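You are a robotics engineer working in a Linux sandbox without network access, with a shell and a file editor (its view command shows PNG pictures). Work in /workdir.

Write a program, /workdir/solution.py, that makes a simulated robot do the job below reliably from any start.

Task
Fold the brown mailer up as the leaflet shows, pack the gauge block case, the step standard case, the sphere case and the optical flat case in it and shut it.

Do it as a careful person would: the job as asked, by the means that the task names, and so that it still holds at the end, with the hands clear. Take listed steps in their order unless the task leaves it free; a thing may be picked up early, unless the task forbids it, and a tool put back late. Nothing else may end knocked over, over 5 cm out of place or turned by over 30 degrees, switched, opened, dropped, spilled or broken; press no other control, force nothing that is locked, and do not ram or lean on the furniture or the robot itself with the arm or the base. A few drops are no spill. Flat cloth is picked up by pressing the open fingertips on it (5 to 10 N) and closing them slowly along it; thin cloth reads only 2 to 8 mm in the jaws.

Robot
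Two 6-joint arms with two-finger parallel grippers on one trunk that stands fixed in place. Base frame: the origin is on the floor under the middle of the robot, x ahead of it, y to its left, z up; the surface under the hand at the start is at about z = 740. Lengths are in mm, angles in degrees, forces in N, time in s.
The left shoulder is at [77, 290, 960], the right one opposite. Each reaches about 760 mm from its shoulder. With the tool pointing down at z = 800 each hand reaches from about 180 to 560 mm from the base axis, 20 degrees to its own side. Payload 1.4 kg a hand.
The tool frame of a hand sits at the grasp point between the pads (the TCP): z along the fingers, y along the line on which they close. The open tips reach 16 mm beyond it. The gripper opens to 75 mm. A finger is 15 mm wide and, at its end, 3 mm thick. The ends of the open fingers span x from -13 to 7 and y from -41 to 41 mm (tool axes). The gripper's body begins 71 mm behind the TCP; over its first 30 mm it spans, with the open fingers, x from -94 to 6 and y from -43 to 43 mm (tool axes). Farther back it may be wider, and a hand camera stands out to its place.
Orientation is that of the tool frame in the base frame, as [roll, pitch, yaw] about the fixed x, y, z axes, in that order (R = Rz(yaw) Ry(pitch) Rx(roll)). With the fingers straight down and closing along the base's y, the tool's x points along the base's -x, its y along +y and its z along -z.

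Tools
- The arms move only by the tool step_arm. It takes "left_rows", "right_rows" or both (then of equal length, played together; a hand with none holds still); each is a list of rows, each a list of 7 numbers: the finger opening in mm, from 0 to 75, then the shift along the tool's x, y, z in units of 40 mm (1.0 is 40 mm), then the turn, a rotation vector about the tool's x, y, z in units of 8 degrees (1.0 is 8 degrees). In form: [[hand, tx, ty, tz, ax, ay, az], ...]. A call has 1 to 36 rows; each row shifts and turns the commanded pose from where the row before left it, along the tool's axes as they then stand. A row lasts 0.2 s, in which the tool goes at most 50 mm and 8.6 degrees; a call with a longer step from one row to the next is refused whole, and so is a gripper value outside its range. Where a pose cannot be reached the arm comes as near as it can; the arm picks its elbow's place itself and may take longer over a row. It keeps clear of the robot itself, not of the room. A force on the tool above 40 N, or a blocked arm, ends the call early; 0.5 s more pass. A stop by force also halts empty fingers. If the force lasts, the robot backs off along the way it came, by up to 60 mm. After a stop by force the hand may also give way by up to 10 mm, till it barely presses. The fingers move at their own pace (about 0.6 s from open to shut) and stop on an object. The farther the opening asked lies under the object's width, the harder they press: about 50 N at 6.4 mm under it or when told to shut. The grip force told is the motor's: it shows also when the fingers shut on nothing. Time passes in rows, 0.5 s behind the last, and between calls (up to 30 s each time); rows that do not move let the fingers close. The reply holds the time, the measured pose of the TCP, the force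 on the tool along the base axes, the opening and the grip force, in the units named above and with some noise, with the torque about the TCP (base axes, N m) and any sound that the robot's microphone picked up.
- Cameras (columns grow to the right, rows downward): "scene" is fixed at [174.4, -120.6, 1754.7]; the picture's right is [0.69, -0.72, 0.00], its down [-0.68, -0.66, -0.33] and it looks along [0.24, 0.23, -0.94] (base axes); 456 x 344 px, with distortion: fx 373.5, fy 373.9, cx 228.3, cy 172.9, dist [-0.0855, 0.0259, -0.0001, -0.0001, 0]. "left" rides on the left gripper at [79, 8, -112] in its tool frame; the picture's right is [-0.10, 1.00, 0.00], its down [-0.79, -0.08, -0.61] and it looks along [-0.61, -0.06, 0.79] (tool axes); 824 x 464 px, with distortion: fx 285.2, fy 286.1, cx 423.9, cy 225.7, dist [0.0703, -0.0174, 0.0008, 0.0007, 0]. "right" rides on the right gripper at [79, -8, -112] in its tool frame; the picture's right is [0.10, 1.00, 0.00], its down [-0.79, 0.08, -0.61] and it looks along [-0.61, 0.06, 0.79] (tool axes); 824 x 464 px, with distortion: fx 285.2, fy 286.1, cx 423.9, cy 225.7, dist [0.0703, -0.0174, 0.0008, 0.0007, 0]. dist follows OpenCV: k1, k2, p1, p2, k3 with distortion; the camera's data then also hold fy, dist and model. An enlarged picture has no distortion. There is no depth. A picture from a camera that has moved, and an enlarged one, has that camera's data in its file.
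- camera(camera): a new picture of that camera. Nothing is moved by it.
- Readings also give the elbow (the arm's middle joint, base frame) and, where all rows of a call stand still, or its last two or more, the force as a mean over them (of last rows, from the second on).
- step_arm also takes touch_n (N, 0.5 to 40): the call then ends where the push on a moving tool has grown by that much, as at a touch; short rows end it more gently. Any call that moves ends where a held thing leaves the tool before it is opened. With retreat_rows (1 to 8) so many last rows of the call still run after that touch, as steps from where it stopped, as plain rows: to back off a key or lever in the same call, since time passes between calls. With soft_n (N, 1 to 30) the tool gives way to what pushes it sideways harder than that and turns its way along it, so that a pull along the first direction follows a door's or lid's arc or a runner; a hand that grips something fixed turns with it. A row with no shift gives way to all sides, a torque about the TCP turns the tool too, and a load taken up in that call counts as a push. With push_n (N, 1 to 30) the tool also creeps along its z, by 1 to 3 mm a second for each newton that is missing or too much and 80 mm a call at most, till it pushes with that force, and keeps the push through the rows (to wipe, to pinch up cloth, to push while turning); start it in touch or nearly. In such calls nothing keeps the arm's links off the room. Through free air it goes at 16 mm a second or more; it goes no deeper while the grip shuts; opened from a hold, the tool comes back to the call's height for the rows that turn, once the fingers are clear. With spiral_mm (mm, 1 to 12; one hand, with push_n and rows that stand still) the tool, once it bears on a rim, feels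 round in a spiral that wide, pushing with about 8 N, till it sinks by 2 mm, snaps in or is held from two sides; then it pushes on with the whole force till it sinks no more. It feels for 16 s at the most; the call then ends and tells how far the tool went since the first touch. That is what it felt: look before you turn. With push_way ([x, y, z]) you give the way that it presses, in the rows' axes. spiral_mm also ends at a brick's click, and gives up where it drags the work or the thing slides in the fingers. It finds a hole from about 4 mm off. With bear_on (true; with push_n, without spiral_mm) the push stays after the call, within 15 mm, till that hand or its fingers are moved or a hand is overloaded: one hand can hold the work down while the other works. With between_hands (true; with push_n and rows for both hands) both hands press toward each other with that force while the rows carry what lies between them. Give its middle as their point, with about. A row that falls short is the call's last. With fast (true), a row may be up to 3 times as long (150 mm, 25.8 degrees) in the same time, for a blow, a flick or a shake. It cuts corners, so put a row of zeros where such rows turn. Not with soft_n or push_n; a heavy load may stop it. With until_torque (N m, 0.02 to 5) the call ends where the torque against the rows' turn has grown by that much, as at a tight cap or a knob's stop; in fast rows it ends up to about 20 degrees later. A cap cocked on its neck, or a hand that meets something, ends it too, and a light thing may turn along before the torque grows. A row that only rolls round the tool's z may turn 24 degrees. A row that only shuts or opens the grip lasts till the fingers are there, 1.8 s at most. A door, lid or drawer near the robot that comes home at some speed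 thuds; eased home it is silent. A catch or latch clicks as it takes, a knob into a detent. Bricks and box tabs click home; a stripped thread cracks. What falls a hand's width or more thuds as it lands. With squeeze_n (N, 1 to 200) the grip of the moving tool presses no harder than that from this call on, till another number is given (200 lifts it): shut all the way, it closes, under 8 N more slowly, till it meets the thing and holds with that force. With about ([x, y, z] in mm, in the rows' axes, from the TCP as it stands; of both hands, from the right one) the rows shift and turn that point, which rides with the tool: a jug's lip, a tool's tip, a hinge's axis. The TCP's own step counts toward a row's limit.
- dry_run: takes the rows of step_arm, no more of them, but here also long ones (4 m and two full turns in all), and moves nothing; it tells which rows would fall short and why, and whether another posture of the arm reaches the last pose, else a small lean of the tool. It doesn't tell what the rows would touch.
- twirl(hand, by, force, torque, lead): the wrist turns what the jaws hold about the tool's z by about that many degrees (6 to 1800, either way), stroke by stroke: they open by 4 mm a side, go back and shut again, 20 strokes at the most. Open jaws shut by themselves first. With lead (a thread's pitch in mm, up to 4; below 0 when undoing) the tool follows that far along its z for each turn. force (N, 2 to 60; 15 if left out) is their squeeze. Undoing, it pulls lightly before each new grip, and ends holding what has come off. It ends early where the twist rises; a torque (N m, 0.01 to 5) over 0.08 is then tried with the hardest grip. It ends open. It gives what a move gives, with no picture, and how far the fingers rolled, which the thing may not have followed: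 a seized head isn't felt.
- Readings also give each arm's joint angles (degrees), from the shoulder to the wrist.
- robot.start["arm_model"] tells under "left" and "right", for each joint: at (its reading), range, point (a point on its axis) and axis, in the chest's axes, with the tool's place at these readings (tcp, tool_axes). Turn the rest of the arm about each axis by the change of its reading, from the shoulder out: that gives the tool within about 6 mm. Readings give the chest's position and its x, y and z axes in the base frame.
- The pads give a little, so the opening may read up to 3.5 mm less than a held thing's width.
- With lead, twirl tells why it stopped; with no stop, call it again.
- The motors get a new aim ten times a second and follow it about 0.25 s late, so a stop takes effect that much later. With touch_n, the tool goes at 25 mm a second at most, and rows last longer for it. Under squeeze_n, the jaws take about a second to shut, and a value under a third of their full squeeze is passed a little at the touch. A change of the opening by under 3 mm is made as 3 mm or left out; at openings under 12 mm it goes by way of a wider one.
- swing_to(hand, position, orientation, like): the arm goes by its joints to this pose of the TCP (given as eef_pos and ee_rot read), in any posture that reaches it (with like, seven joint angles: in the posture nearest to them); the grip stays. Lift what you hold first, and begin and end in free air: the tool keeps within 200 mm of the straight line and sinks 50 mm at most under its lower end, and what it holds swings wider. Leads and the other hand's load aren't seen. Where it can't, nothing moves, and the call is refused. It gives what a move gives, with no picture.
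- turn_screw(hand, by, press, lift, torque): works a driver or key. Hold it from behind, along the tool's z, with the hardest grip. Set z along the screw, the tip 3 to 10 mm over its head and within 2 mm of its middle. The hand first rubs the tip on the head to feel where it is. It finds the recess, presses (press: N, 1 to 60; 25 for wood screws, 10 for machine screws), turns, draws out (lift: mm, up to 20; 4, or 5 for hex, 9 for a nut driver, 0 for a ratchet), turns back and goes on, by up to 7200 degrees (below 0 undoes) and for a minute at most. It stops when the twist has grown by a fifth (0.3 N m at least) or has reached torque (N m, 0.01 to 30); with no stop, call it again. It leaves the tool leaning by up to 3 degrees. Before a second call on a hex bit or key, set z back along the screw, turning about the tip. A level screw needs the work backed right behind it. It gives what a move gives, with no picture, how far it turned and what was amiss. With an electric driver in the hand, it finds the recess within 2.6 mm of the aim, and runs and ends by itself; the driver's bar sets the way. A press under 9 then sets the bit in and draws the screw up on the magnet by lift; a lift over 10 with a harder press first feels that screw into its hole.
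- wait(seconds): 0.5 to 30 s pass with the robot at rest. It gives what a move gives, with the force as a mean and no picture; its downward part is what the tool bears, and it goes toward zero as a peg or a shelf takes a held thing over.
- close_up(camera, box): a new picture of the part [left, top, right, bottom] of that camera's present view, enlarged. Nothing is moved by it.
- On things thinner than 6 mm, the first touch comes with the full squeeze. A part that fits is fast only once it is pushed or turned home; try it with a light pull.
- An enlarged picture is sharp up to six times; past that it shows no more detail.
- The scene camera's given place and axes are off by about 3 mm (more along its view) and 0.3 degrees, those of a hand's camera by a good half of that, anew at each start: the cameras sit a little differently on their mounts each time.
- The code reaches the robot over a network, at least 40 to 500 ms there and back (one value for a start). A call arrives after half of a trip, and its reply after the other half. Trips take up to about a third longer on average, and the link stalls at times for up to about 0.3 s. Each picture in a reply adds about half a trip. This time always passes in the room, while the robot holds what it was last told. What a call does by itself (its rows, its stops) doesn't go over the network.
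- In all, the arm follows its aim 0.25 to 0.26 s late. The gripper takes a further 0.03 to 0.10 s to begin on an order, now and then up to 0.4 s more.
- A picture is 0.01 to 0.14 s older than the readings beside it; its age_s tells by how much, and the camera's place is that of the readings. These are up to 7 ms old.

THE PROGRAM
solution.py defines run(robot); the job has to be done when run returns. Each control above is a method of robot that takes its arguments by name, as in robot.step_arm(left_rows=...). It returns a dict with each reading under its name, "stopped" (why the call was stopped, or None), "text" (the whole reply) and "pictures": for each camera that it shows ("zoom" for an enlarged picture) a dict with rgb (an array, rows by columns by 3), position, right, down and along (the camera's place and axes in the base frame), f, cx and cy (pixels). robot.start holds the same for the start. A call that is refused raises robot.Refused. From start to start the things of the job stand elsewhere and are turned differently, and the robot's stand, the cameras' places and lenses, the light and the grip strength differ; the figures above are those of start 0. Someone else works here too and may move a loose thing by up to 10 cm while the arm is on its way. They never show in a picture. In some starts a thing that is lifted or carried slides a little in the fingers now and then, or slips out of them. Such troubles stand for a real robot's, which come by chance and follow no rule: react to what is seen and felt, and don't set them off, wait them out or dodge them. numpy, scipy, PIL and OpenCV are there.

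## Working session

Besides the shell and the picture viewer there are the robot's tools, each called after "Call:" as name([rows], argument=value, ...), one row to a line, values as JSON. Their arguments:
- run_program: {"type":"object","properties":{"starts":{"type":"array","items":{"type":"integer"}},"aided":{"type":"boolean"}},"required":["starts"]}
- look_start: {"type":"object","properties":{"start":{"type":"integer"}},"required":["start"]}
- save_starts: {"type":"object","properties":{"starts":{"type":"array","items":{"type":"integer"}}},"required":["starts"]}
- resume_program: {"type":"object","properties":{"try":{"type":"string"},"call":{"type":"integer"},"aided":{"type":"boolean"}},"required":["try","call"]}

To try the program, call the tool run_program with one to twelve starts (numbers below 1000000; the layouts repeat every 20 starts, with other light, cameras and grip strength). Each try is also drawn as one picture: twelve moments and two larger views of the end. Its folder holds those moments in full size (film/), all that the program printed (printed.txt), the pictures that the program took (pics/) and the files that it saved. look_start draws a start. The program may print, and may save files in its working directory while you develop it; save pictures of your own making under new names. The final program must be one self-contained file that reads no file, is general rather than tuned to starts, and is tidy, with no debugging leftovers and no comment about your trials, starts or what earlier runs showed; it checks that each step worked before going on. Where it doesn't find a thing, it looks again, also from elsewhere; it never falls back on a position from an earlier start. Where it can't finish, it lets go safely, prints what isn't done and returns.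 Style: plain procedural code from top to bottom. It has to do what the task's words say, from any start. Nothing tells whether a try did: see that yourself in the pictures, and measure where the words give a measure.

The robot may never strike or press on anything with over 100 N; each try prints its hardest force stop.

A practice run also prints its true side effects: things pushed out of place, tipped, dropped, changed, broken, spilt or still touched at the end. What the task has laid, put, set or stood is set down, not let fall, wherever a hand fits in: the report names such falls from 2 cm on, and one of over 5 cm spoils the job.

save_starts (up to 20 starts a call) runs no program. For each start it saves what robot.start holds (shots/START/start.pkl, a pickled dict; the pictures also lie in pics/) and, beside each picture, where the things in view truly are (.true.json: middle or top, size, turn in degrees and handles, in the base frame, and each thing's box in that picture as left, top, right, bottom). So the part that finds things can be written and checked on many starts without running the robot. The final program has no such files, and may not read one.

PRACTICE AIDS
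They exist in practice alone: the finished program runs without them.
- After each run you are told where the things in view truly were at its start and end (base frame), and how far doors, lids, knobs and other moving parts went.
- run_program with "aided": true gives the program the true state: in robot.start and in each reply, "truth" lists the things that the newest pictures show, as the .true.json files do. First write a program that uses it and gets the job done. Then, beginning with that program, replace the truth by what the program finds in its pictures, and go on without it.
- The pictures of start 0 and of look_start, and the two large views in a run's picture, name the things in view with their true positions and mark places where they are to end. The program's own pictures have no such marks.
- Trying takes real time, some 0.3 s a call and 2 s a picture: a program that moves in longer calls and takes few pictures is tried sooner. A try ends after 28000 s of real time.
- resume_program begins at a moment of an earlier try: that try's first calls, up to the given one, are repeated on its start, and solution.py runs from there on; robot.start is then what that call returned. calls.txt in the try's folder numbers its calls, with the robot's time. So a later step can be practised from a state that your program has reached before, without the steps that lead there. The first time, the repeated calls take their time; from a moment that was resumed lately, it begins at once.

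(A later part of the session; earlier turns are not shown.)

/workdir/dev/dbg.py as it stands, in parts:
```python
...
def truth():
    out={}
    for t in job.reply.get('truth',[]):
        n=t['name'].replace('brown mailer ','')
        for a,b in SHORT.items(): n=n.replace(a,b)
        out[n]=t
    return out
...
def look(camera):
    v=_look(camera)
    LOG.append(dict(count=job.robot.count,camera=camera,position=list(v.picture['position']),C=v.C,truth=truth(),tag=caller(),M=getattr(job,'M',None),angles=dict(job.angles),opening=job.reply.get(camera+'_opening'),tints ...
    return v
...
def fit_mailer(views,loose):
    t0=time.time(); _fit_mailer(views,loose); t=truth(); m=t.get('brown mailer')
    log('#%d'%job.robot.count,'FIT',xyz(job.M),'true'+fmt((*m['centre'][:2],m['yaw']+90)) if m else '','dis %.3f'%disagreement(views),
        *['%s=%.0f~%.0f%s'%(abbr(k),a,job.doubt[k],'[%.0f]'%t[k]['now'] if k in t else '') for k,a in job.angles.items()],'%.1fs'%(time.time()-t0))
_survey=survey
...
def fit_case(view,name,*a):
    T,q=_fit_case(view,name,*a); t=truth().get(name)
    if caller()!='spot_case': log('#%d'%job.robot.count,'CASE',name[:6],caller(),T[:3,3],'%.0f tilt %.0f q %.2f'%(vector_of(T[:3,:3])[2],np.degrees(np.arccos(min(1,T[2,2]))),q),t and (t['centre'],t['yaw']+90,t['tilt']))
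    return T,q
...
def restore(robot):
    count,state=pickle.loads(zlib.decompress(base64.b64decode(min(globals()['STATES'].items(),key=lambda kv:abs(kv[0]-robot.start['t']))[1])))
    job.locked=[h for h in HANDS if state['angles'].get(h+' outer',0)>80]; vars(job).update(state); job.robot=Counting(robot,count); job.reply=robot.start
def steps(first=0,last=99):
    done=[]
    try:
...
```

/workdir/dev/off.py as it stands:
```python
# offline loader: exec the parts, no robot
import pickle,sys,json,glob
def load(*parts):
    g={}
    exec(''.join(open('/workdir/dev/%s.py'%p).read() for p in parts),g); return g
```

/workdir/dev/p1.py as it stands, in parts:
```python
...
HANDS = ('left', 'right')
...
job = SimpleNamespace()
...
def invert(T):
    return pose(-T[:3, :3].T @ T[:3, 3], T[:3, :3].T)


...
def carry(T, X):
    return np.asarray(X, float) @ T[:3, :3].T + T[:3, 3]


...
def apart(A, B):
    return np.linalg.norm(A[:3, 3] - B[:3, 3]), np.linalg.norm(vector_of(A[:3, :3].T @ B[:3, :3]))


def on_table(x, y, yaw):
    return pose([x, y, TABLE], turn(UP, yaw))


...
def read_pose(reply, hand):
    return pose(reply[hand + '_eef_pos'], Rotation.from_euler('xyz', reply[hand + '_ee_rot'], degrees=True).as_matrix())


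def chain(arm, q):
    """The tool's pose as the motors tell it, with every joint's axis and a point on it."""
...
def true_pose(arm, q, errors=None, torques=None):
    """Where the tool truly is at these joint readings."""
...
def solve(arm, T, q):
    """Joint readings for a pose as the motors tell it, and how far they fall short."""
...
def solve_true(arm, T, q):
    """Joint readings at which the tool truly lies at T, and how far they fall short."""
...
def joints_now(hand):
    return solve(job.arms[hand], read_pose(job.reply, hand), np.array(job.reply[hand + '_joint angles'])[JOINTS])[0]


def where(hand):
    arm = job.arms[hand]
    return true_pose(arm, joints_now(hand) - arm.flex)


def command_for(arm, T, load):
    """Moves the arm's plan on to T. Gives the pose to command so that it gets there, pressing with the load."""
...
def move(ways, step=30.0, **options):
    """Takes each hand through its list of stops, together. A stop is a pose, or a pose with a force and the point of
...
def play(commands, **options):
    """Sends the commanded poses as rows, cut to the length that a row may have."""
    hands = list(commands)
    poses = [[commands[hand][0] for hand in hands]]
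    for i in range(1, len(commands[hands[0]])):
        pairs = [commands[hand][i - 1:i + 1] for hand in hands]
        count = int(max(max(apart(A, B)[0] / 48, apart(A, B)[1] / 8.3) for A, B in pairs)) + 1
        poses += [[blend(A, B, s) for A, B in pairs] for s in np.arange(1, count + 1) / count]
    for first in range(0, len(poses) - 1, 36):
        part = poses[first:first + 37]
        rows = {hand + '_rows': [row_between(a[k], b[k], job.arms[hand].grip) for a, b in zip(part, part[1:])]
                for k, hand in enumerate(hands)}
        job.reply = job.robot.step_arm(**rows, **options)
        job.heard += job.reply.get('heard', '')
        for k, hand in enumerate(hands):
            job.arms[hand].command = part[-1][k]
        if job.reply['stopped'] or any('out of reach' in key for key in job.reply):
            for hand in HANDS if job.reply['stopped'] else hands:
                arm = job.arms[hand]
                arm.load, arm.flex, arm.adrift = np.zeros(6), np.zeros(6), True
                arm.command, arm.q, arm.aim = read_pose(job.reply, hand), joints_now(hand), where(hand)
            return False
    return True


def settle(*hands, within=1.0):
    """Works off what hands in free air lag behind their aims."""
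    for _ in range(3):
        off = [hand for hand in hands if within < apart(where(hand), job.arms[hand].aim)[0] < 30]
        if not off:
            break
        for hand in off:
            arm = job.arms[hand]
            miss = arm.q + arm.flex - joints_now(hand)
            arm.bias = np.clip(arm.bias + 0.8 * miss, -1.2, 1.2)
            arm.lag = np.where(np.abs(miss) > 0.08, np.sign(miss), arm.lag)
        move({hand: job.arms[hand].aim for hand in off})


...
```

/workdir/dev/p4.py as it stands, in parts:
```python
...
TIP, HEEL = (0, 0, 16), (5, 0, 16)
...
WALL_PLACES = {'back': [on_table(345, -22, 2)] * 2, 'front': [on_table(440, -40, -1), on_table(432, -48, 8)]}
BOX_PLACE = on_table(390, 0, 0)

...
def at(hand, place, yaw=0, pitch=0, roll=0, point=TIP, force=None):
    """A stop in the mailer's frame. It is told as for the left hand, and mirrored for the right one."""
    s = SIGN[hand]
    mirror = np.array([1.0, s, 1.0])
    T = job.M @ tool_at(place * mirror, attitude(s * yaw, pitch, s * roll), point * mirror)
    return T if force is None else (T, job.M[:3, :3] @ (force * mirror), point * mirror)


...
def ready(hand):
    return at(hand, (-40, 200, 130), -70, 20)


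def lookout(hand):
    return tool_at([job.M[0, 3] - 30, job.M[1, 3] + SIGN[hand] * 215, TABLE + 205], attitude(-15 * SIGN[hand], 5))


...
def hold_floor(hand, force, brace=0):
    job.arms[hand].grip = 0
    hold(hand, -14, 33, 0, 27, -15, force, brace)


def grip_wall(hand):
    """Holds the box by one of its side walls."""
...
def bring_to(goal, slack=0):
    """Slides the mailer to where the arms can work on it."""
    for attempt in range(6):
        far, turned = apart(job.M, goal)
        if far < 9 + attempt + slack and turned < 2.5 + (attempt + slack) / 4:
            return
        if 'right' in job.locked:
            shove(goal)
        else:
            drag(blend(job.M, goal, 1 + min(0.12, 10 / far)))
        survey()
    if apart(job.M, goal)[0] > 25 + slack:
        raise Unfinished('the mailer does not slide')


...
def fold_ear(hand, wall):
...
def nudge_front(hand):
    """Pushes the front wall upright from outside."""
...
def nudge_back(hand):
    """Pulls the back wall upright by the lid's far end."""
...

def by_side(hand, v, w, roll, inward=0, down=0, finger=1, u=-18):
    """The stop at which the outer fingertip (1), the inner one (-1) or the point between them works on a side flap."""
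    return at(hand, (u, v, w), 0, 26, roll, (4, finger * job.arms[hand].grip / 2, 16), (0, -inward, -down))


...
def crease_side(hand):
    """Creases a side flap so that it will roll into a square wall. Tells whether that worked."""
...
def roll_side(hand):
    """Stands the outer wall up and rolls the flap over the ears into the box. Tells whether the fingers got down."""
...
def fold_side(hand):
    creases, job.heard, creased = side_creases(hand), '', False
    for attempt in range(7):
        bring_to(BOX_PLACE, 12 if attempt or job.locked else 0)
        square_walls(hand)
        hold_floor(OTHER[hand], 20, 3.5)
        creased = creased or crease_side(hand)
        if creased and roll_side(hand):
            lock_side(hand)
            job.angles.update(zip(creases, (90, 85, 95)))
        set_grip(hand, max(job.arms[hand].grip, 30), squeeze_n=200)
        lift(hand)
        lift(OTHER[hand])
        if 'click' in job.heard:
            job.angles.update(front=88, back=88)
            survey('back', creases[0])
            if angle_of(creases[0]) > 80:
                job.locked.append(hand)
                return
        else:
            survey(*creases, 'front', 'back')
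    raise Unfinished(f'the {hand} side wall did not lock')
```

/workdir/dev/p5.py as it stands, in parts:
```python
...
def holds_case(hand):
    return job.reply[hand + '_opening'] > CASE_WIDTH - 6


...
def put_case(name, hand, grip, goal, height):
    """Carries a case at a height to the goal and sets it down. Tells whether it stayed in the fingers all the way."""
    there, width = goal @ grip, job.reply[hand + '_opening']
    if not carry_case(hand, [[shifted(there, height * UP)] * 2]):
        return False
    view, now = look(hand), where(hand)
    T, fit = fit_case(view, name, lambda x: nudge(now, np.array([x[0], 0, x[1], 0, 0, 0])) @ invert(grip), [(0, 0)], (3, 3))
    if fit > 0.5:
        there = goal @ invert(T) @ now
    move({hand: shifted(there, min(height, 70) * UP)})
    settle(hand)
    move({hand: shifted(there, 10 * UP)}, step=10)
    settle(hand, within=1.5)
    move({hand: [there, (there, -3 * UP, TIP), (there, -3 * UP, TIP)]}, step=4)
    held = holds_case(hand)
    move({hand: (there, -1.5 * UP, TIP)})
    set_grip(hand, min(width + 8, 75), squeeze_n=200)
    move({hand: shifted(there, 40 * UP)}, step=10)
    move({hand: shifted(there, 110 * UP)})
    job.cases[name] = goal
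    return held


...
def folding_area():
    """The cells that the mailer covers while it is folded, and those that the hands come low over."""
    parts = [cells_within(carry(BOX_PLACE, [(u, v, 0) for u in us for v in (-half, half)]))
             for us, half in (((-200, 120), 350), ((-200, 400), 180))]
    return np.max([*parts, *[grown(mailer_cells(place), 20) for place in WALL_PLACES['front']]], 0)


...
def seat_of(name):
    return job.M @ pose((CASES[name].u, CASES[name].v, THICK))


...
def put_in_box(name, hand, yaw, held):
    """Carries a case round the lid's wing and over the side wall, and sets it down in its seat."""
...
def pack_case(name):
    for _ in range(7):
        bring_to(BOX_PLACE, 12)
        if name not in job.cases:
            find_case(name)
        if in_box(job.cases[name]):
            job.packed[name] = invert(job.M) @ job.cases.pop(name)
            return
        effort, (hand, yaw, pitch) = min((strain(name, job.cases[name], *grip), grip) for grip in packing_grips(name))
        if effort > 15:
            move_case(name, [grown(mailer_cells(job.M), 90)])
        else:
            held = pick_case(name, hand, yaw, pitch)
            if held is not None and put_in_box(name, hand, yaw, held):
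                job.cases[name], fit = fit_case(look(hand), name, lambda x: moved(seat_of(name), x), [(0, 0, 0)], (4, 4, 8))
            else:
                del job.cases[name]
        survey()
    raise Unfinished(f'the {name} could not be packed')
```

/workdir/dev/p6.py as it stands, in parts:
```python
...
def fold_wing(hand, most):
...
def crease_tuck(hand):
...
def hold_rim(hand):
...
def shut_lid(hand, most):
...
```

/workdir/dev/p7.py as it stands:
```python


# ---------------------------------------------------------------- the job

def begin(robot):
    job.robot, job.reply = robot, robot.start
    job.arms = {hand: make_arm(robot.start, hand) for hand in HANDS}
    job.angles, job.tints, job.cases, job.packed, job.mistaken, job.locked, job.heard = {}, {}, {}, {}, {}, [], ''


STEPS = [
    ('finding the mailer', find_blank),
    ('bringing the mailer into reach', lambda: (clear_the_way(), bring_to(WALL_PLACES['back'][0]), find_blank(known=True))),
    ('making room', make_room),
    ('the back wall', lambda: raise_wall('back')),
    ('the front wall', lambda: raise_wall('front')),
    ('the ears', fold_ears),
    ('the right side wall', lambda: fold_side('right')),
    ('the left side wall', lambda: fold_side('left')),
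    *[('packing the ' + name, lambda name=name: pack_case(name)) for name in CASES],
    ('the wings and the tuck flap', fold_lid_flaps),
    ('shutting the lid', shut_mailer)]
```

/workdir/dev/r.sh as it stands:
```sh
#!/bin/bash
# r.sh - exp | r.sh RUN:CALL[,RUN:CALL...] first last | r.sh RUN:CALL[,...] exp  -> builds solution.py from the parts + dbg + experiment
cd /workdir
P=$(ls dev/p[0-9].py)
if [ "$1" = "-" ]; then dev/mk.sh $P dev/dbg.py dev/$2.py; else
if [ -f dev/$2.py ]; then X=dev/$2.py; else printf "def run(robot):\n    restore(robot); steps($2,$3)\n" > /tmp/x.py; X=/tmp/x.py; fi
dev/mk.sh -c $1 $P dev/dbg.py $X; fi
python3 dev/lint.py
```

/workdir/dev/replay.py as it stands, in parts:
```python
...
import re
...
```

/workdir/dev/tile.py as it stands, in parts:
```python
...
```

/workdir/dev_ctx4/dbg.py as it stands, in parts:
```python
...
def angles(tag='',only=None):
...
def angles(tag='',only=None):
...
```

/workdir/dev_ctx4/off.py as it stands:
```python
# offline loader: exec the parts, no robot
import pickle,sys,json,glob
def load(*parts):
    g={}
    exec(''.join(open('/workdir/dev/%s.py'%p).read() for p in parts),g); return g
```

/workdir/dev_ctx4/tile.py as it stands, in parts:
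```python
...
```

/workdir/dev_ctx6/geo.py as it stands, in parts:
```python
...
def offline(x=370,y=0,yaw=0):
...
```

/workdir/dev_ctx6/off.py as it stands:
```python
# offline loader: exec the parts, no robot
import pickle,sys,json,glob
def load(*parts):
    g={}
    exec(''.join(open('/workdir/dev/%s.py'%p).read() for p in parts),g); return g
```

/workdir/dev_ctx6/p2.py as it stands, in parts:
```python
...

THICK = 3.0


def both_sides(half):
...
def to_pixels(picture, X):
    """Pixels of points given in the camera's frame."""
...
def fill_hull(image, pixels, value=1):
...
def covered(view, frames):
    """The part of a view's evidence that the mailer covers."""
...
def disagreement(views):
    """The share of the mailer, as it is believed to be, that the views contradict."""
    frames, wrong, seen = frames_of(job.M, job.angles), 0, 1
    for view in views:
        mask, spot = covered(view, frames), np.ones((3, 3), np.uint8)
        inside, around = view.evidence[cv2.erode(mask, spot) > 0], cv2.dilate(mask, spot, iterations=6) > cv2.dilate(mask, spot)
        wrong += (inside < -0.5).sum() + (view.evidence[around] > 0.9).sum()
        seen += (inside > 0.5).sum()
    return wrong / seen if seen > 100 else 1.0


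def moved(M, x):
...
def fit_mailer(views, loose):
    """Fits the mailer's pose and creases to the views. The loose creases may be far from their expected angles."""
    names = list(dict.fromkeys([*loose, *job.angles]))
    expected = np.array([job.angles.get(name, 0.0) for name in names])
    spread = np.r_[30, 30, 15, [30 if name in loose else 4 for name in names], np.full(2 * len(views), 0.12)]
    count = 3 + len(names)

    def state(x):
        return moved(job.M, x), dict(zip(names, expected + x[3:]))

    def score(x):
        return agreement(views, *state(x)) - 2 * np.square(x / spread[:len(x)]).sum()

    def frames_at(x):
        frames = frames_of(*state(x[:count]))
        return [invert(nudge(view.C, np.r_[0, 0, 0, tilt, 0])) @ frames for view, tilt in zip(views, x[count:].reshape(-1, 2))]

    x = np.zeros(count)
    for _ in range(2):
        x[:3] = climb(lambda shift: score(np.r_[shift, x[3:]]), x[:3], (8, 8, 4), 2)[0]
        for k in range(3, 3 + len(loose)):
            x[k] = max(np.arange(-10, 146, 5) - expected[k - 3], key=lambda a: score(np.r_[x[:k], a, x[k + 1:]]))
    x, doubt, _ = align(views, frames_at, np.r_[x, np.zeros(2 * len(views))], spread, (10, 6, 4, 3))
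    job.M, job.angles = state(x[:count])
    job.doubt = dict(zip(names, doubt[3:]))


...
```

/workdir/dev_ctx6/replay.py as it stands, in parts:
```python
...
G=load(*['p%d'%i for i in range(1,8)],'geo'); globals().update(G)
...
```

```bash
cd /workdir; sed -n '34,48p;50,56p;76,92p;95,123p' runs/070_start7/log.txt | cut -c1-200; ls runs/070_start7/pics | tail -40 | tr '\n' ' '
```

```text
#450 lock_side r(-15,-83,16) e(3,1,1) F(-0,0,-1) o9.1 
#451 lock_side r(-18,-82,13) e(0,3,-2) F(-2,-0,-15) o9.1 Rinn=102 Rtop=78
#452 lock_side r(-16,-83,14) e(2,1,-1) F(-0,0,2) o9.1 back=83 Rtop=79
#453 lock_side r(-16,-83,14) e(2,2,-1) F(-1,-1,1) o8.8 
#454 lock_side r(-17,-83,14) e(1,1,-1) F(0,-0,6) o8.4 
#455 lock_side r(-16,-83,14) e(2,1,-1) F(-1,-1,1) o8.4 
#456 lock_side r(-16,-83,14) e(2,1,-1) F(0,-1,-0) o9.1 
HEARD 457 click, click
NOTE 457 right hand out of reach, approached as far as the arm can : row 9 (row 9: the arm would meet the robot's body; short by 9.0 mm and 2.0 degrees)
#457 lock_side r(-20,-85,10) e(0,0,0) F(-1,-1,-17) o9.1 back=85 front=85 Rinn=99 Rtop=81
#458 lock_side r(-21,-84,10) e(-3,1,-5) F(-2,-2,-14) o9.1 back=87 front=87
#459 fold_side grip r 30.4 front=84 Rinn=98
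#460 lift r(-61,-112,70) e(-43,-27,-45) F(-0,-0,1) o30.1 M(378,-22,1,-5) front=88
#461 lift l(-14,32,103) e(-0,-2,-0) F(-1,1,0) o0.0 
#462 survey l(-38,216,206) e(-1,-0,1) F(1,1,-0) o0.0 r(-50,-233,177) e(-18,-17,-28) F(-0,0,1) o0.0 
===== 7 the left side wall call 465
#466 hold r(-13,-33,15) e(0,-0,0) F(1,1,-2) o0.0 
#467 hold r(-15,-33,3) e(-1,-0,0) F(-1,0,-2) o0.0 
NOTE 468 right hand out of reach, approached as far as the arm can : row 5 (row 5: the arm would meet the robot's body; short by 16.0 mm and 3.0 degrees)
#468 hold r(-16,-34,1) e(0,0,0) F(-0,2,-17) o0.0 
#469 pry l(-10,179,52) e(-0,0,1) F(-1,2,0) o74.9 
#470 GLANCE (-1.3,-0.7,-0.2) True
#497 roll_side l(-19,97,46) e(-1,-3,0) F(1,-1,-1) o42.3 Lout=79 Ltop=70
#498 roll_side l(-19,88,47) e(-1,-2,1) F(1,-2,-2) o35.3 Linn=6 Lout=90 Ltop=64
#499 roll_side l(-19,88,38) e(-1,-1,1) F(1,-1,-1) o31.5 Linn=12 Lout=89 Ltop=91
#500 roll_side l(-19,87,29) e(-1,-2,1) F(0,-1,-2) o28.0 Linn=40 Lout=90 Ltop=99
#501 roll_side l(-18,87,18) e(0,-2,2) F(2,-3,-6) o24.5 Linn=59
#502 lock_side l(-17,84,18) e(1,-1,3) F(-0,0,-2) o8.4 Linn=110 Ltop=70
#503 lock_side l(-17,85,18) e(1,0,3) F(1,-0,5) o8.4 
#504 lock_side l(-17,84,18) e(1,-1,3) F(-0,0,-2) o8.4 
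#505 lock_side l(-17,85,18) e(1,-0,3) F(1,-0,-1) o9.1 
HEARD 506 click, click
#506 lock_side l(-19,84,10) e(-1,-1,-5) F(-3,3,-12) o9.4 front=89 Linn=99 Ltop=81
#507 lock_side l(-18,84,10) e(-0,-0,-5) F(-1,0,3) o9.1 
#508 fold_side grip l 30.1 
#509 lift l(-17,84,114) e(1,-1,-1) F(0,0,-0) o30.1 
NOTE 510 right hand out of reach, approached as far as the arm can : row 1 (row 1: the arm would meet the robot's body; short by 3.0 mm and 0.0 degrees)
#510 lift r(-12,-33,2) e(0,0,0) F(-1,3,-16) o0.0 
#511 survey l(-53,212,205) e(-0,-0,-0) F(2,0,1) o0.0 r(-21,-225,186) e(-10,-9,-19) F(1,0,-0) o0.0 M(347,-79,1,7)
#515 grip_wall r(-23,-85,44) e(-0,0,-1) F(0,0,-1) o36.0 
#516 grip_wall grip r 8.8 
NOTE 517 right hand out of reach, approached as far as the arm can : row 1 (row 1: the arm would meet the robot's body; short by 8.0 mm and 2.0 degrees)
#517 grip_wall r(-24,-85,44) e(0,0,0) F(1,1,-4) o8.8 
#518 shove r(12,-15,44) e(-2,-4,-1) F(1,2,-6) o8.8 M(385,-9,1,0)
#519 let_go_wall r(-24,-89,44) e(-2,-4,-1) F(1,2,-6) o8.8 
#520 let_go_wall grip r 35.7 
#521 lift r(-29,-90,134) e(-6,-5,-11) F(1,1,2) o35.7 
#522 survey l(-34,214,204) e(-0,-2,-0) F(1,0,0) o0.0 r(-35,-218,197) e(-5,-3,-8) F(0,0,0) o0.0 
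#525 FIT (390.6,-5.4,-0.8) true(385,-8,-1) dis 0.008 back=89~0 Lout=91~0[90] Rout=90~0[90] front=89~0 Rfrear=83~1[90] Rbaear=91~4[90] Lfrear=103~4 Lbaear=95~4 Rtop=88~4[82] Rinn=95~4[98] Ltop=86~4[81]
#526 pick_case l(136,316,99) e(1,-2,2) F(-0,1,-0) o74.5 
#527 CASE step s pick_case [530.5 312.5 740. ] -1 tilt 0 q 0.67 ([529.0, 310.0, 749.0], 0.0, 0)
#528 pick_case l(131,319,33) e(1,-1,1) F(1,0,-0) o67.5 
#530 pick_case l(129,320,7) e(-1,0,0) F(-1,-1,1) o67.5 
#531 pick_case grip l 49.0 
#532 carry_case l(2,216,41) e(-1,0,-1) F(-1,-0,2) o49.0 st(402,209,44,0 t1)
#533 GLANCE (0.2,0.8,-0.2) True
#534 carry_case l(3,30,83) e(0,3,-3) F(2,-1,0) o49.0 st(400,23,85,0 t1)
#535 carry_case l(17,29,83) e(-1,2,-3) F(2,-0,-0) o49.0 st(414,20,85,0 t1)
#536 CASE step s put_case [418.3  23.7 815.8] -1 tilt 1 q 0.39 ([414.0, 20.0, 825.0], 0.0, 1)
#537 put_case l(18,28,77) e(-0,0,-2) F(0,-0,-0) o49.0 st(415,20,79,0 t1)
#541 put_case l(20,27,21) e(2,-0,2) F(-1,-0,0) o49.0 st(417,20,23,0)
#543 put_case l(21,26,12) e(-0,-1,1) F(1,-0,-4) o49.0 st(415,20,12,-1)
#544 put_case l(21,27,12) e(0,0,1) F(1,-0,-4) o49.0 
#545 put_case grip l 57.0 M(384,-7,1,-1)
#546 put_case l(22,25,53) e(1,-2,1) F(1,1,0) o57.0 st(414,22,12,-1)
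#547 put_case l(21,24,122) e(0,-3,1) F(-0,-0,1) o57.0 
#548 CASE step s pack_case [416.8  23.4 743. ] -2 tilt 0 q 0.49 ([414.0, 22.0, 752.0], -1.0, 0)
#549 survey l(-33,214,206) e(1,-1,1) F(-0,0,0) o0.0 r(-26,-215,203) e(-0,0,-2) F(-0,-0,0) o0.0 
639_left.json 639_left.png 645_right.json 645_right.png 648_left.json 648_left.png 661_left.json 661_left.png 663_left.json 663_left.png 664_right.json 664_right.png 666_left.json 666_left.png 667_right.json 667_right.png 669_left.json 669_left.png 670_right.json 670_right.png 673_right.json 673_right.png 682_left.json 682_left.png 685_right.json 685_right.png 699_right.json 699_right.png 701_left.json 701_left.png 702_right.json 702_right.png 704_left.json 704_left.png 705_right.json 705_right.png 707_left.json 707_left.png 708_right.json 708_right.png 
```

```bash
cd /workdir; ls runs/070_start7/pics/*.png | sed 's/.*\///' | tr '\n' ' '; cd runs/070_start7/pics; python /workdir/dev/tile.py /workdir/pics/t.png 2 0.7 0.7 $(ls *.png | awk -F_ '$1==596||$1==623||$1==701||$1==702')
```

```text
463_right.png 468_right.png 519_left.png 520_right.png 525_left.png 570_left.png 571_right.png 581_left.png 582_right.png 585_left.png 591_right.png 594_left.png 606_left.png 608_left.png 609_right.png 611_right.png 618_left.png 621_right.png 634_right.png 636_left.png 637_right.png 639_left.png 645_right.png 648_left.png 661_left.png 663_left.png 664_right.png 666_left.png 667_right.png 669_left.png 670_right.png 673_right.png 682_left.png 685_right.png 699_right.png 701_left.png 702_right.png 704_left.png 705_right.png 707_left.png 708_right.png 
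```

```bash
cd /workdir/runs/070_start7/pics; python /workdir/dev/tile.py /workdir/pics/t.png 2 0.7 0.7 594_left.png 621_right.png 701_left.png 702_right.png
```

```text
(no output)
```

View /workdir/pics/t.png

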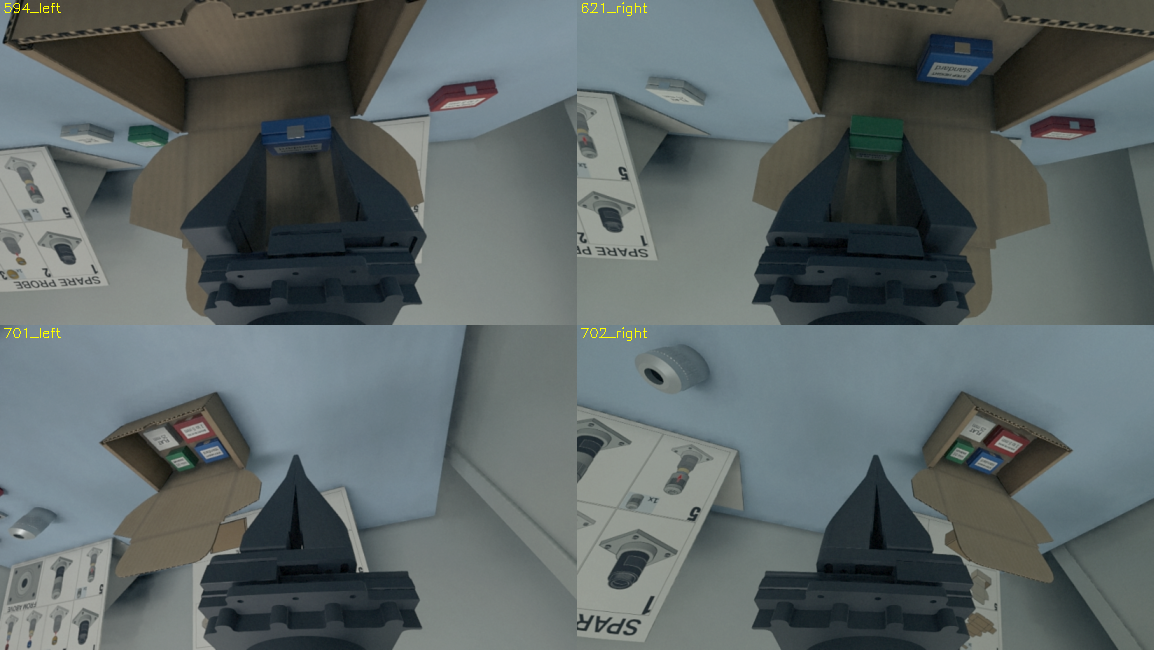

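```bash
cd /workdir; cat > /tmp/a.py <<'E'
import sys; sys.path.insert(0,'/workdir/dev')
from replay import *
def cmd(h,stop,tag):
    T,F,pt=stop if isinstance(stop,tuple) else (stop,np.zeros(3),np.zeros(3))
    a=job.arms[h]; a.q=solve_true(a,T,Q0)[0]; a.lag=np.zeros(6); C=command_for(a,T,np.r_[F,pt]); q=solve(a,C,a.q)[0]
    P=chain(a,q)[2]
    print(tag,h[0],'off',np.round(apart(C,chain(a,a.q)[0])),(invert(job.M)@C)[:3,3]-(invert(job.M)@chain(a,a.q)[0])[:3,3],'cam',carry(C,(98,0,-121)).round(),'wrist',P[4].round(),P[3].round(),'q',q.round())
np.set_printoptions(precision=0,suppress=True,linewidth=200)
vars(job).update(pickle.load(open('runs/067_start7/ck_410.pkl','rb'))[1]); print(job.M[:3,3])
for h in HANDS: job.arms[h].grip=0
for d in (20,22,24): cmd('right',by_side('right',84.8,15,0,0,d,0),'lock %d'%d)
cmd('left',at('left',(-14,33,3),0,27,-15,HEEL,(0,-3.5,-20)),'hold ok')
job.M=on_table(383.7,-18.2,-4.8)
for f in (12,16,20): cmd('right',at('right',(-14,33,3),0,27,-15,HEEL,(0,-3.5,-f)),'hold %d (short 16 at 20)'%f)
cmd('left',by_side('left',84.8,15,0,0,20,0),'lock ok')
job.M=on_table(351.6,-75.7,7.4)
for f in (0,12): cmd('right',at('right',(-27,85,42),0,35,0,HEEL,(0,0,-f)),'gripwall %d (short 8)'%f)
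job.M=on_table(390,0,0)
cmd('right',at('right',(-27,85,42),0,35,0,HEEL,(0,0,-12)),'gripwall 390')
cmd('right',at('right',(-20,84,61.5),0,25,-32,HEEL,(0,0,-16)),'rim 390')
E
python /tmp/a.py
```

```text
[391.  -8. 740.]
lock 20 r off [91. 17.] [-68. -41. -44.] cam [ 175. -127.  831.] wrist [335. -86. 906.] [ 298. -115.  975.] q [ 38.  32. 127.  14. 101.  32.]
lock 22 r off [100.  19.] [-75. -45. -47.] cam [ 170. -130.  831.] wrist [333. -88. 901.] [ 297. -115.  972.] q [ 38.  33. 128.  15. 101.  32.]
lock 24 r off [108.  20.] [-82. -50. -50.] cam [ 166. -133.  831.] wrist [330. -90. 896.] [ 296. -116.  968.] q [ 38.  33. 128.  16. 100.  32.]
hold ok l off [103.  19.] [-73.  48. -54.] cam [175.  84. 810.] wrist [336.  67. 888.] [295. 102. 952.] q [ 40.  37. 126.   4.  91.  40.]
hold 12 (short 16 at 20) r off [51.  9.] [-37. -18. -30.] cam [184. -77. 814.] wrist [330. -75. 918.] [ 280. -117.  971.] q [ 40.  31. 132.  -5.  94.  42.]
hold 16 (short 16 at 20) r off [74. 14.] [-53. -33. -41.] cam [173. -87. 811.] wrist [325. -80. 906.] [ 278. -119.  964.] q [ 40.  32. 132.  -3.  94.  42.]
hold 20 (short 16 at 20) r off [97. 18.] [-68. -48. -50.] cam [162. -96. 810.] wrist [319. -85. 895.] [ 276. -120.  957.] q [ 40.  33. 133.  -0.  94.  42.]
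lock ok l off [93. 17.] [-70.  41. -46.] cam [179. 114. 831.] wrist [340.  67. 902.] [305.  96. 972.] q [ 40.  35. 123.  17.  99.  32.]
gripwall 0 (short 8) r off [0. 0.] [-0.  0. -0.] cam [ 178. -188.  844.] wrist [ 292. -154.  986.] [ 229. -194. 1025.] q [ 32.   5. 150. -10. 103.  17.]
gripwall 12 (short 8) r off [65. 13.] [-54. -19. -31.] cam [ 139. -210.  844.] wrist [ 279. -163.  957.] [ 225. -196. 1011.] q [ 32.   8. 153.  -2. 101.  18.]
gripwall 390 r off [64. 12.] [-45. -29. -35.] cam [ 167. -114.  838.] wrist [305. -71. 948.] [ 261. -111. 1008.] q [ 43.  22. 133.   8. 108.  35.]
rim 390 r off [101.  20.] [-67. -47. -58.] cam [ 174. -163.  857.] wrist [ 336. -179.  939.] [ 280. -204.  996.] q [ 24.  19. 143.  -1.  79.  31.]
```

```bash
cd /workdir; cat > dev/fake.py <<'E'
# fake.py: runs motion-only steps on a robot without physics; reports joint room and the commanded camera's x
import sys; sys.path.insert(0,'/workdir/dev')
from replay import *
np.set_printoptions(precision=0,suppress=True,linewidth=200)
REC=[]
_cf=G['command_for']
def cf(arm,T,load):
    C=_cf(arm,T,load); q=arm.q; qc=solve(arm,C,q)[0]
    short=apart(true_pose(arm,q),T)[0]
    room=-short if short>1 else min(min((x-arm.limits[:,0]).min(),(arm.limits[:,1]-x).min(),x[2]-12) for x in (q,qc))
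    cam=carry(C,(98,0,-121)); REC.append((arm is job.arms['left'],room,cam[0]-np.interp(abs(cam[1]),(130,210,300),(175,147,100)),T,q)); return C
def play(commands,**k):
    for h in commands:
        job.arms[h].command=commands[h][-1]; job.reply[h+'_opening']=2.4 if not job.arms[h].grip else job.arms[h].grip
    return True
G.update(command_for=cf,play=play,settle=lambda *a,**k:None,glance=lambda h:True,survey=lambda *a,**k:None,where=lambda h:job.arms[h].aim)
class R:
    def wait(s,**k): pass
def trial(tag,f):
    for h in HANDS:
        job.arms[h].q=solve_true(job.arms[h],lookout(h),Q0)[0]; job.arms[h].aim=lookout(h); job.arms[h].load=np.zeros(6)
    REC.clear(); f()
    out=[]
    for left in (True,False):
        r=[x for x in REC if x[0]==left]
        if r: w=min(r,key=lambda x:x[1]); out.append('%s room %3.0f trunk %3.0f'%('RL'[left],w[1],min(x[2] for x in r)))
    print('  %-12s'%tag,' | '.join(out))
def setup(x,y=0,yaw=0):
    offline(x,y,yaw); job.robot=R(); job.reply={'stopped':None}; job.heard=''; job.doubt={}; job.locked=[]
if __name__=='__main__':
  for x in (395,410,420):
    setup(x); print(x); job.angles={'back':74,'front':76}
    trial('hold',lambda:[hold_floor(h,20,3.5) for h in HANDS])
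    trial('ears',lambda:[(move({h:ready(h)}),fold_ear(h,w)) for h in HANDS for w in ('front','back')])
    trial('nudge back',lambda:[(move({h:ready(h)}),nudge_back(h)) for h in HANDS])
    trial('nudge front',lambda:[(move({h:ready(h)}),nudge_front(h)) for h in HANDS])
    trial('crease',lambda:[crease_side(h) for h in HANDS])
    trial('roll',lambda:[roll_side(h) for h in HANDS])
    trial('lock28',lambda:[move({h:by_side(h,84.8,15,0,0,28,0)}) for h in HANDS])
    trial('gripwall',lambda:[grip_wall(h) for h in HANDS])
    trial('wing',lambda:[fold_wing(h,150) for h in HANDS])
    trial('tuck',lambda:[(move({h:ready(h)}),crease_tuck(h)) for h in HANDS])
    trial('rim',lambda:hold_rim('right'))
    trial('lid',lambda:(move({'left':ready('left')}),shut_lid('left',125)))
E
python dev/fake.py
```

```text
395
  hold         L room  25 trunk  14 | R room  25 trunk  14
  ears         L room  21 trunk 142 | R room  21 trunk 142
  nudge back   L room  16 trunk 143 | R room  16 trunk 143
  nudge front  L room  21 trunk  70 | R room  21 trunk  70
  crease       L room  26 trunk  46 | R room  26 trunk  45
  roll         L room  24 trunk  51 | R room  24 trunk  51
  lock28       L room  26 trunk   1 | R room  26 trunk   1
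  gripwall     L room  26 trunk   9 | R room  26 trunk   9
  wing         L room  10 trunk 142 | R room  10 trunk 142
  tuck         L room   0 trunk 143 | R room   0 trunk 143
  rim          R room  24 trunk  27
  lid          L room  21 trunk 142
410
  hold         L room  24 trunk  28 | R room  24 trunk  28
  ears         L room  20 trunk 157 | R room  20 trunk 157
  nudge back   L room  13 trunk 158 | R room  13 trunk 158
  nudge front  L room  20 trunk  85 | R room  20 trunk  85
  crease       L room  26 trunk  60 | R room  26 trunk  60
  roll         L room  23 trunk  66 | R room  23 trunk  66
  lock28       L room  25 trunk  14 | R room  25 trunk  14
  gripwall     L room  25 trunk  23 | R room  25 trunk  23
  wing         L room   7 trunk 157 | R room   7 trunk 157
  tuck         L room   2 trunk 158 | R room   2 trunk 158
  rim          R room  23 trunk  41
  lid          L room  20 trunk 157
420
  hold         L room  23 trunk  37 | R room  23 trunk  37
  ears         L room  20 trunk 167 | R room  20 trunk 167
  nudge back   L room  11 trunk 168 | R room  11 trunk 168
  nudge front  L room  20 trunk  95 | R room  20 trunk  95
  crease       L room  25 trunk  70 | R room  25 trunk  70
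  roll         L room  23 trunk  76 | R room  23 trunk  76
  lock28       L room  24 trunk  23 | R room  24 trunk  23
  gripwall     L room  24 trunk  32 | R room  24 trunk  32
  wing         L room   4 trunk 167 | R room   4 trunk 167
  tuck         L room   4 trunk 168 | R room   4 trunk 168
  rim          R room  22 trunk  51
  lid          L room  20 trunk 167
```

```bash
cd /workdir; python - <<'E'
s=open('dev/p1.py').read()
a=s.index("        if job.reply['stopped'] or any("); b=s.index("def settle")
s=s[:a]+'''            job.arms[hand].adrift |= any(key.startswith(hand) and 'out of reach' in key for key in job.reply)
        if job.reply['stopped']:
            for hand, arm in job.arms.items():
                arm.load, arm.flex, arm.adrift = np.zeros(6), np.zeros(6), True
                arm.command, arm.q, arm.aim = read_pose(job.reply, hand), joints_now(hand), where(hand)
            return False
    return True


'''+s[b:]
open('dev/p1.py','w').write(s)

s=open('dev/p2.py').read()
s=s.replace('''        mask, spot = covered(view, frames), np.ones((3, 3), np.uint8)
        inside, around = view.evidence[cv2.erode(mask, spot) > 0], cv2.dilate(mask, spot, iterations=6) > cv2.dilate(mask, spot)
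''','''        mask, spot = covered(view, frames), np.ones((3, 3), np.uint8)
        core, around = cv2.erode(mask, spot), cv2.dilate(mask, spot, iterations=6) > cv2.dilate(mask, spot)
        if 'left outer' in job.locked:
            fill_hull(core, (to_pixels(view.picture, carry(invert(view.C) @ job.M, CARGO)) - 1.5) / 4, 0)
        inside = view.evidence[core > 0]
''')
s=s.replace('''THICK = 3.0
''','''THICK = 3.0
CARGO = np.array([(u, v, w) for u in (-45, 50) for v in (-65, 65) for w in (3, 27)])     # where the cases come to lie
''')
s=s.replace('''    names = list(dict.fromkeys([*loose, *job.angles]))
    expected''','''    loose = [name for name in loose if name not in job.locked]
    names = [name for name in dict.fromkeys([*loose, *job.angles]) if name not in job.locked]
    expected''')
s=s.replace("return moved(job.M, x), dict(zip(names, expected + x[3:]))","return moved(job.M, x), {**job.locked, **dict(zip(names, expected + x[3:]))}")
open('dev/p2.py','w').write(s)

s=open('dev/p4.py').read()
s=s.replace("BOX_PLACE = on_table(390, 0, 0)","BOX_PLACE = on_table(408, 0, 0)")
s=s.replace("if 'right' in job.locked:","if 'right outer' in job.locked:")
s=s.replace("                job.locked.append(hand)\n","                job.locked.update({f'{hand} {name}': angle for name, angle in LOCKED_SIDE.items()})\n")
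s=s.replace('''def by_side(''','''LOCKED_SIDE = {'front ear': 90, 'back ear': 90, 'outer': 90, 'top': 82, 'inner': 98}


def by_side(''',1)
s=s.replace("job.angles.update(zip(creases, (90, 85, 95)))","job.angles.update(zip(creases, (90, 82, 98)))")
open('dev/p4.py','w').write(s)

s=open('dev/p7.py').read()
s=s.replace("{}, {}, {}, {}, {}, [], ''","{}, {}, {}, {}, {}, {}, ''")
open('dev/p7.py','w').write(s)

s=open('dev/p5.py').read()
s=s.replace("(((-200, 120), 350), ((-200, 400), 180))","(((-220, 105), 350), ((-220, 400), 180))")
s=s.replace("    if fit > 0.5:\n        there","    if fit > 0.3:\n        there")
s=s.replace("    held = holds_case(hand)\n","    seated = holds_case(hand) and apart(where(hand), there)[0] < 14\n")
s=s.replace("    job.cases[name] = goal\n    return held","    job.cases[name] = goal\n    return seated")
s=s.replace('''Tells whether it stayed in the fingers all the way."""
    there, width''','''Tells whether it got there in the fingers."""
    there, width''')
s=s.replace('''            if held is not None and put_in_box(name, hand, yaw, held):
                job.cases[name], fit = fit_case(look(hand), name, lambda x: moved(seat_of(name), x), [(0, 0, 0)], (4, 4, 8))
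            else:
                del job.cases[name]
''','''            if held is None or not put_in_box(name, hand, yaw, held):
                del job.cases[name]
''')
open('dev/p5.py','w').write(s)

s=open('dev/dbg.py').read()
s=s.replace("job.locked=[h for h in HANDS if state['angles'].get(h+' outer',0)>80]; vars(job).update(state); job.robot",
 "vars(job).update(state)\n    if not isinstance(state.get('locked'),dict): job.locked={h+' '+n:a for h in HANDS for n,a in LOCKED_SIDE.items() if job.angles.get(h+' outer',0)>80}; job.angles.update(job.locked)\n    job.robot")
s=s.replace("truth(); m=t.get('brown mailer')","truth(); m=t.get('brown mailer')").replace("for k,a in job.angles.items()],'%.1fs'","for k,a in job.angles.items() if k in job.doubt],'%.1fs'")
open('dev/dbg.py','w').write(s)
E
sed -i 's/job.locked=\[\]/job.locked={}/' dev/fake.py; sed -n '/^def play/,/^def settle/p' dev/p1.py; ls runs/070_start7/*.pkl; sed -n '610,613p' runs/070_start7/calls.txt | cut -c1-100; dev/r.sh 070_start7:611 11 13
```

```text
def play(commands, **options):
    """Sends the commanded poses as rows, cut to the length that a row may have."""
    hands = list(commands)
    poses = [[commands[hand][0] for hand in hands]]
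    for i in range(1, len(commands[hands[0]])):
        pairs = [commands[hand][i - 1:i + 1] for hand in hands]
        count = int(max(max(apart(A, B)[0] / 48, apart(A, B)[1] / 8.3) for A, B in pairs)) + 1
        poses += [[blend(A, B, s) for A, B in pairs] for s in np.arange(1, count + 1) / count]
    for first in range(0, len(poses) - 1, 36):
        part = poses[first:first + 37]
        rows = {hand + '_rows': [row_between(a[k], b[k], job.arms[hand].grip) for a, b in zip(part, part[1:])]
                for k, hand in enumerate(hands)}
        job.reply = job.robot.step_arm(**rows, **options)
        job.heard += job.reply.get('heard', '')
        for k, hand in enumerate(hands):
            job.arms[hand].command = part[-1][k]
            job.arms[hand].adrift |= any(key.startswith(hand) and 'out of reach' in key for key in job.reply)
        if job.reply['stopped']:
            for hand, arm in job.arms.items():
                arm.load, arm.flex, arm.adrift = np.zeros(6), np.zeros(6), True
                arm.command, arm.q, arm.aim = read_pose(job.reply, hand), joints_now(hand), where(hand)
            return False
    return True


def settle(*hands, within=1.0):
runs/070_start7/aims.pkl
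runs/070_start7/ck_465.pkl
runs/070_start7/ck_514.pkl
runs/070_start7/ck_525.pkl
runs/070_start7/ck_551.pkl
runs/070_start7/ck_578.pkl
runs/070_start7/ck_611.pkl
runs/070_start7/raw.pkl
runs/070_start7/views.pkl
610 1177.9 s camera
611 1178.2 s camera
612 1183.8 s step_arm
613 1184.1 s camera
built 1817 lines
```

Call:
resume_program(try="070_start7", call=611, aided=true)

```text
start 7: the program ran to its end; ended at 1399 s after 114 calls; force stops 0; side effects: none; picture: runs/071_start7/film.png
truly, at the start (base frame, mm): brown mailer middle [309.0, 15.0, 741.0], turned -68.0 degrees; gauge block case middle [275.0, 268.0, 750.0], turned -159.0 degrees; brown mailer inside top [312.0, 16.0, 743.0], turned -68.0 degrees; step standard case middle [410.0, 301.0, 749.0], turned -40.0 degrees; sphere case middle [494.0, -179.0, 752.0], turned 74.0 degrees; optical flat case middle [297.0, -245.0, 749.0], turned 89.0 degrees; brown mailer left back ear middle [343.0, 146.0, 741.0], turned to 0.0 degrees (shut 90.0, open 0.0); brown mailer right front ear middle [274.0, -117.0, 741.0], turned to -0.0 degrees (shut 90.0, open 0.0); brown mailer right outer wall middle [353.0, -94.0, 741.0], turned to -0.0 degrees (shut 90.0, open 0.0); brown mailer right wall top middle [365.0, -124.0, 741.0], turned to 0.0 degrees (shut 90.0, open 0.0); brown mailer left lid wing middle [424.0, 168.0, 741.0], turned to 0.0 degrees (shut 90.0, open 0.0); brown mailer right inner wall middle [377.0, -153.0, 741.0], turned to 0.0 degrees (shut 90.0, open 0.0); brown mailer left outer wall middle [264.0, 124.0, 741.0], turned to -0.0 degrees (shut 90.0, open 0.0); brown mailer left wall top middle [252.0, 153.0, 741.0], turned to 0.0 degrees (shut 90.0, open 0.0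); brown mailer back wall middle [386.0, 46.0, 741.0], turned to -0.0 degrees (shut 90.0, open 0.0); brown mailer left inner wall middle [240.0, 183.0, 741.0], turned to 0.0 degrees (shut 90.0, open 0.0)
truly, at the end (base frame, mm): brown mailer middle [375.0, -20.0, 741.0], turned -64.0 degrees; gauge block case middle [322.0, 10.0, 753.0], turned -64.0 degrees; brown mailer inside top [378.0, -19.0, 743.0], turned -64.0 degrees; step standard case middle [357.0, 32.0, 752.0], turned -63.0 degrees; sphere case middle [372.0, -9.0, 755.0], turned 117.0 degrees; optical flat case middle [348.0, -42.0, 752.0], turned -63.0 degrees; brown mailer tuck flap middle [404.0, -6.0, 908.0], turned to 83.6 degrees (shut 90.0, open 0.0); brown mailer left lid wing middle [371.0, 78.0, 853.0], turned to 52.5 degrees (shut 90.0, open 0.0); brown mailer lid middle [426.0, 4.0, 852.0], turned to -1.4 degrees (shut 90.0, open 0.0); brown mailer right wall top middle [412.0, -97.0, 800.0], turned to 85.6 degrees (shut 90.0, open 0.0); brown mailer right front ear middle [385.0, -110.0, 769.0], turned to 89.5 degrees (shut 90.0, open 0.0); brown mailer right lid wing middle [453.0, -85.0, 853.0], turned to 42.6 degrees (shut 90.0, open 0.0); brown mailer right outer wall middle [414.0, -100.0, 771.0], turned to 89.6 degrees (shut 90.0, open 0.0); brown mailer right inner wall middle [411.0, -94.0, 772.0], turned to 94.4 degrees (shut 90.0, open 0.0); brown mailer left wall top middle [337.0, 56.0, 800.0], turned to 86.4 degrees (shut 90.0, open 0.0); brown mailer front wall middle [326.0, -44.0, 770.0], turned to 89.7 degrees (shut 90.0, open 0.0)
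truly, parts that move: brown mailer left back ear turns from 90 (shut) to 0 (open) degrees: 0 at the start, 0 to 90 on the way, 89.5 at the end; brown mailer right front ear turns from 90 (shut) to 0 (open) degrees: -0 at the start, -0 to 96.5 on the way, 89.5 at the end; brown mailer right outer wall turns from 90 (shut) to 0 (open) degrees: -0 at the start, -0.1 to 91.2 on the way, 89.6 at the end; brown mailer right wall top turns from 90 (shut) to 0 (open) degrees: 0 at the start, -0.3 to 108.5 on the way, 85.6 at the end; brown mailer left lid wing turns from 90 (shut) to 0 (open) degrees: 0 at the start, -0.1 to 93.3 on the way, 52.5 at the end; brown mailer right inner wall turns from 90 (shut) to 0 (open) degrees: 0 at the start, -8.4 to 111.4 on the way, 94.4 at the end; brown mailer left outer wall turns from 90 (shut) to 0 (open) degrees: -0 at the start, -0 to 90.4 on the way, 89.6 at the end; brown mailer left wall top turns from 90 (shut) to 0 (open) degrees: 0 at the start, 0 to 103.2 on the way, 86.4 at the end
 STOPPED 715 stopped in row 8 (left hand): the held thing left the tool; the commanded pose is now the measured one
 STOPPED 721 stopped in row 4 (left hand): the held thing left the tool; the commanded pose is now the measured one
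FAILED 725 the lid is not shut 11@611 12@648 13@692
```

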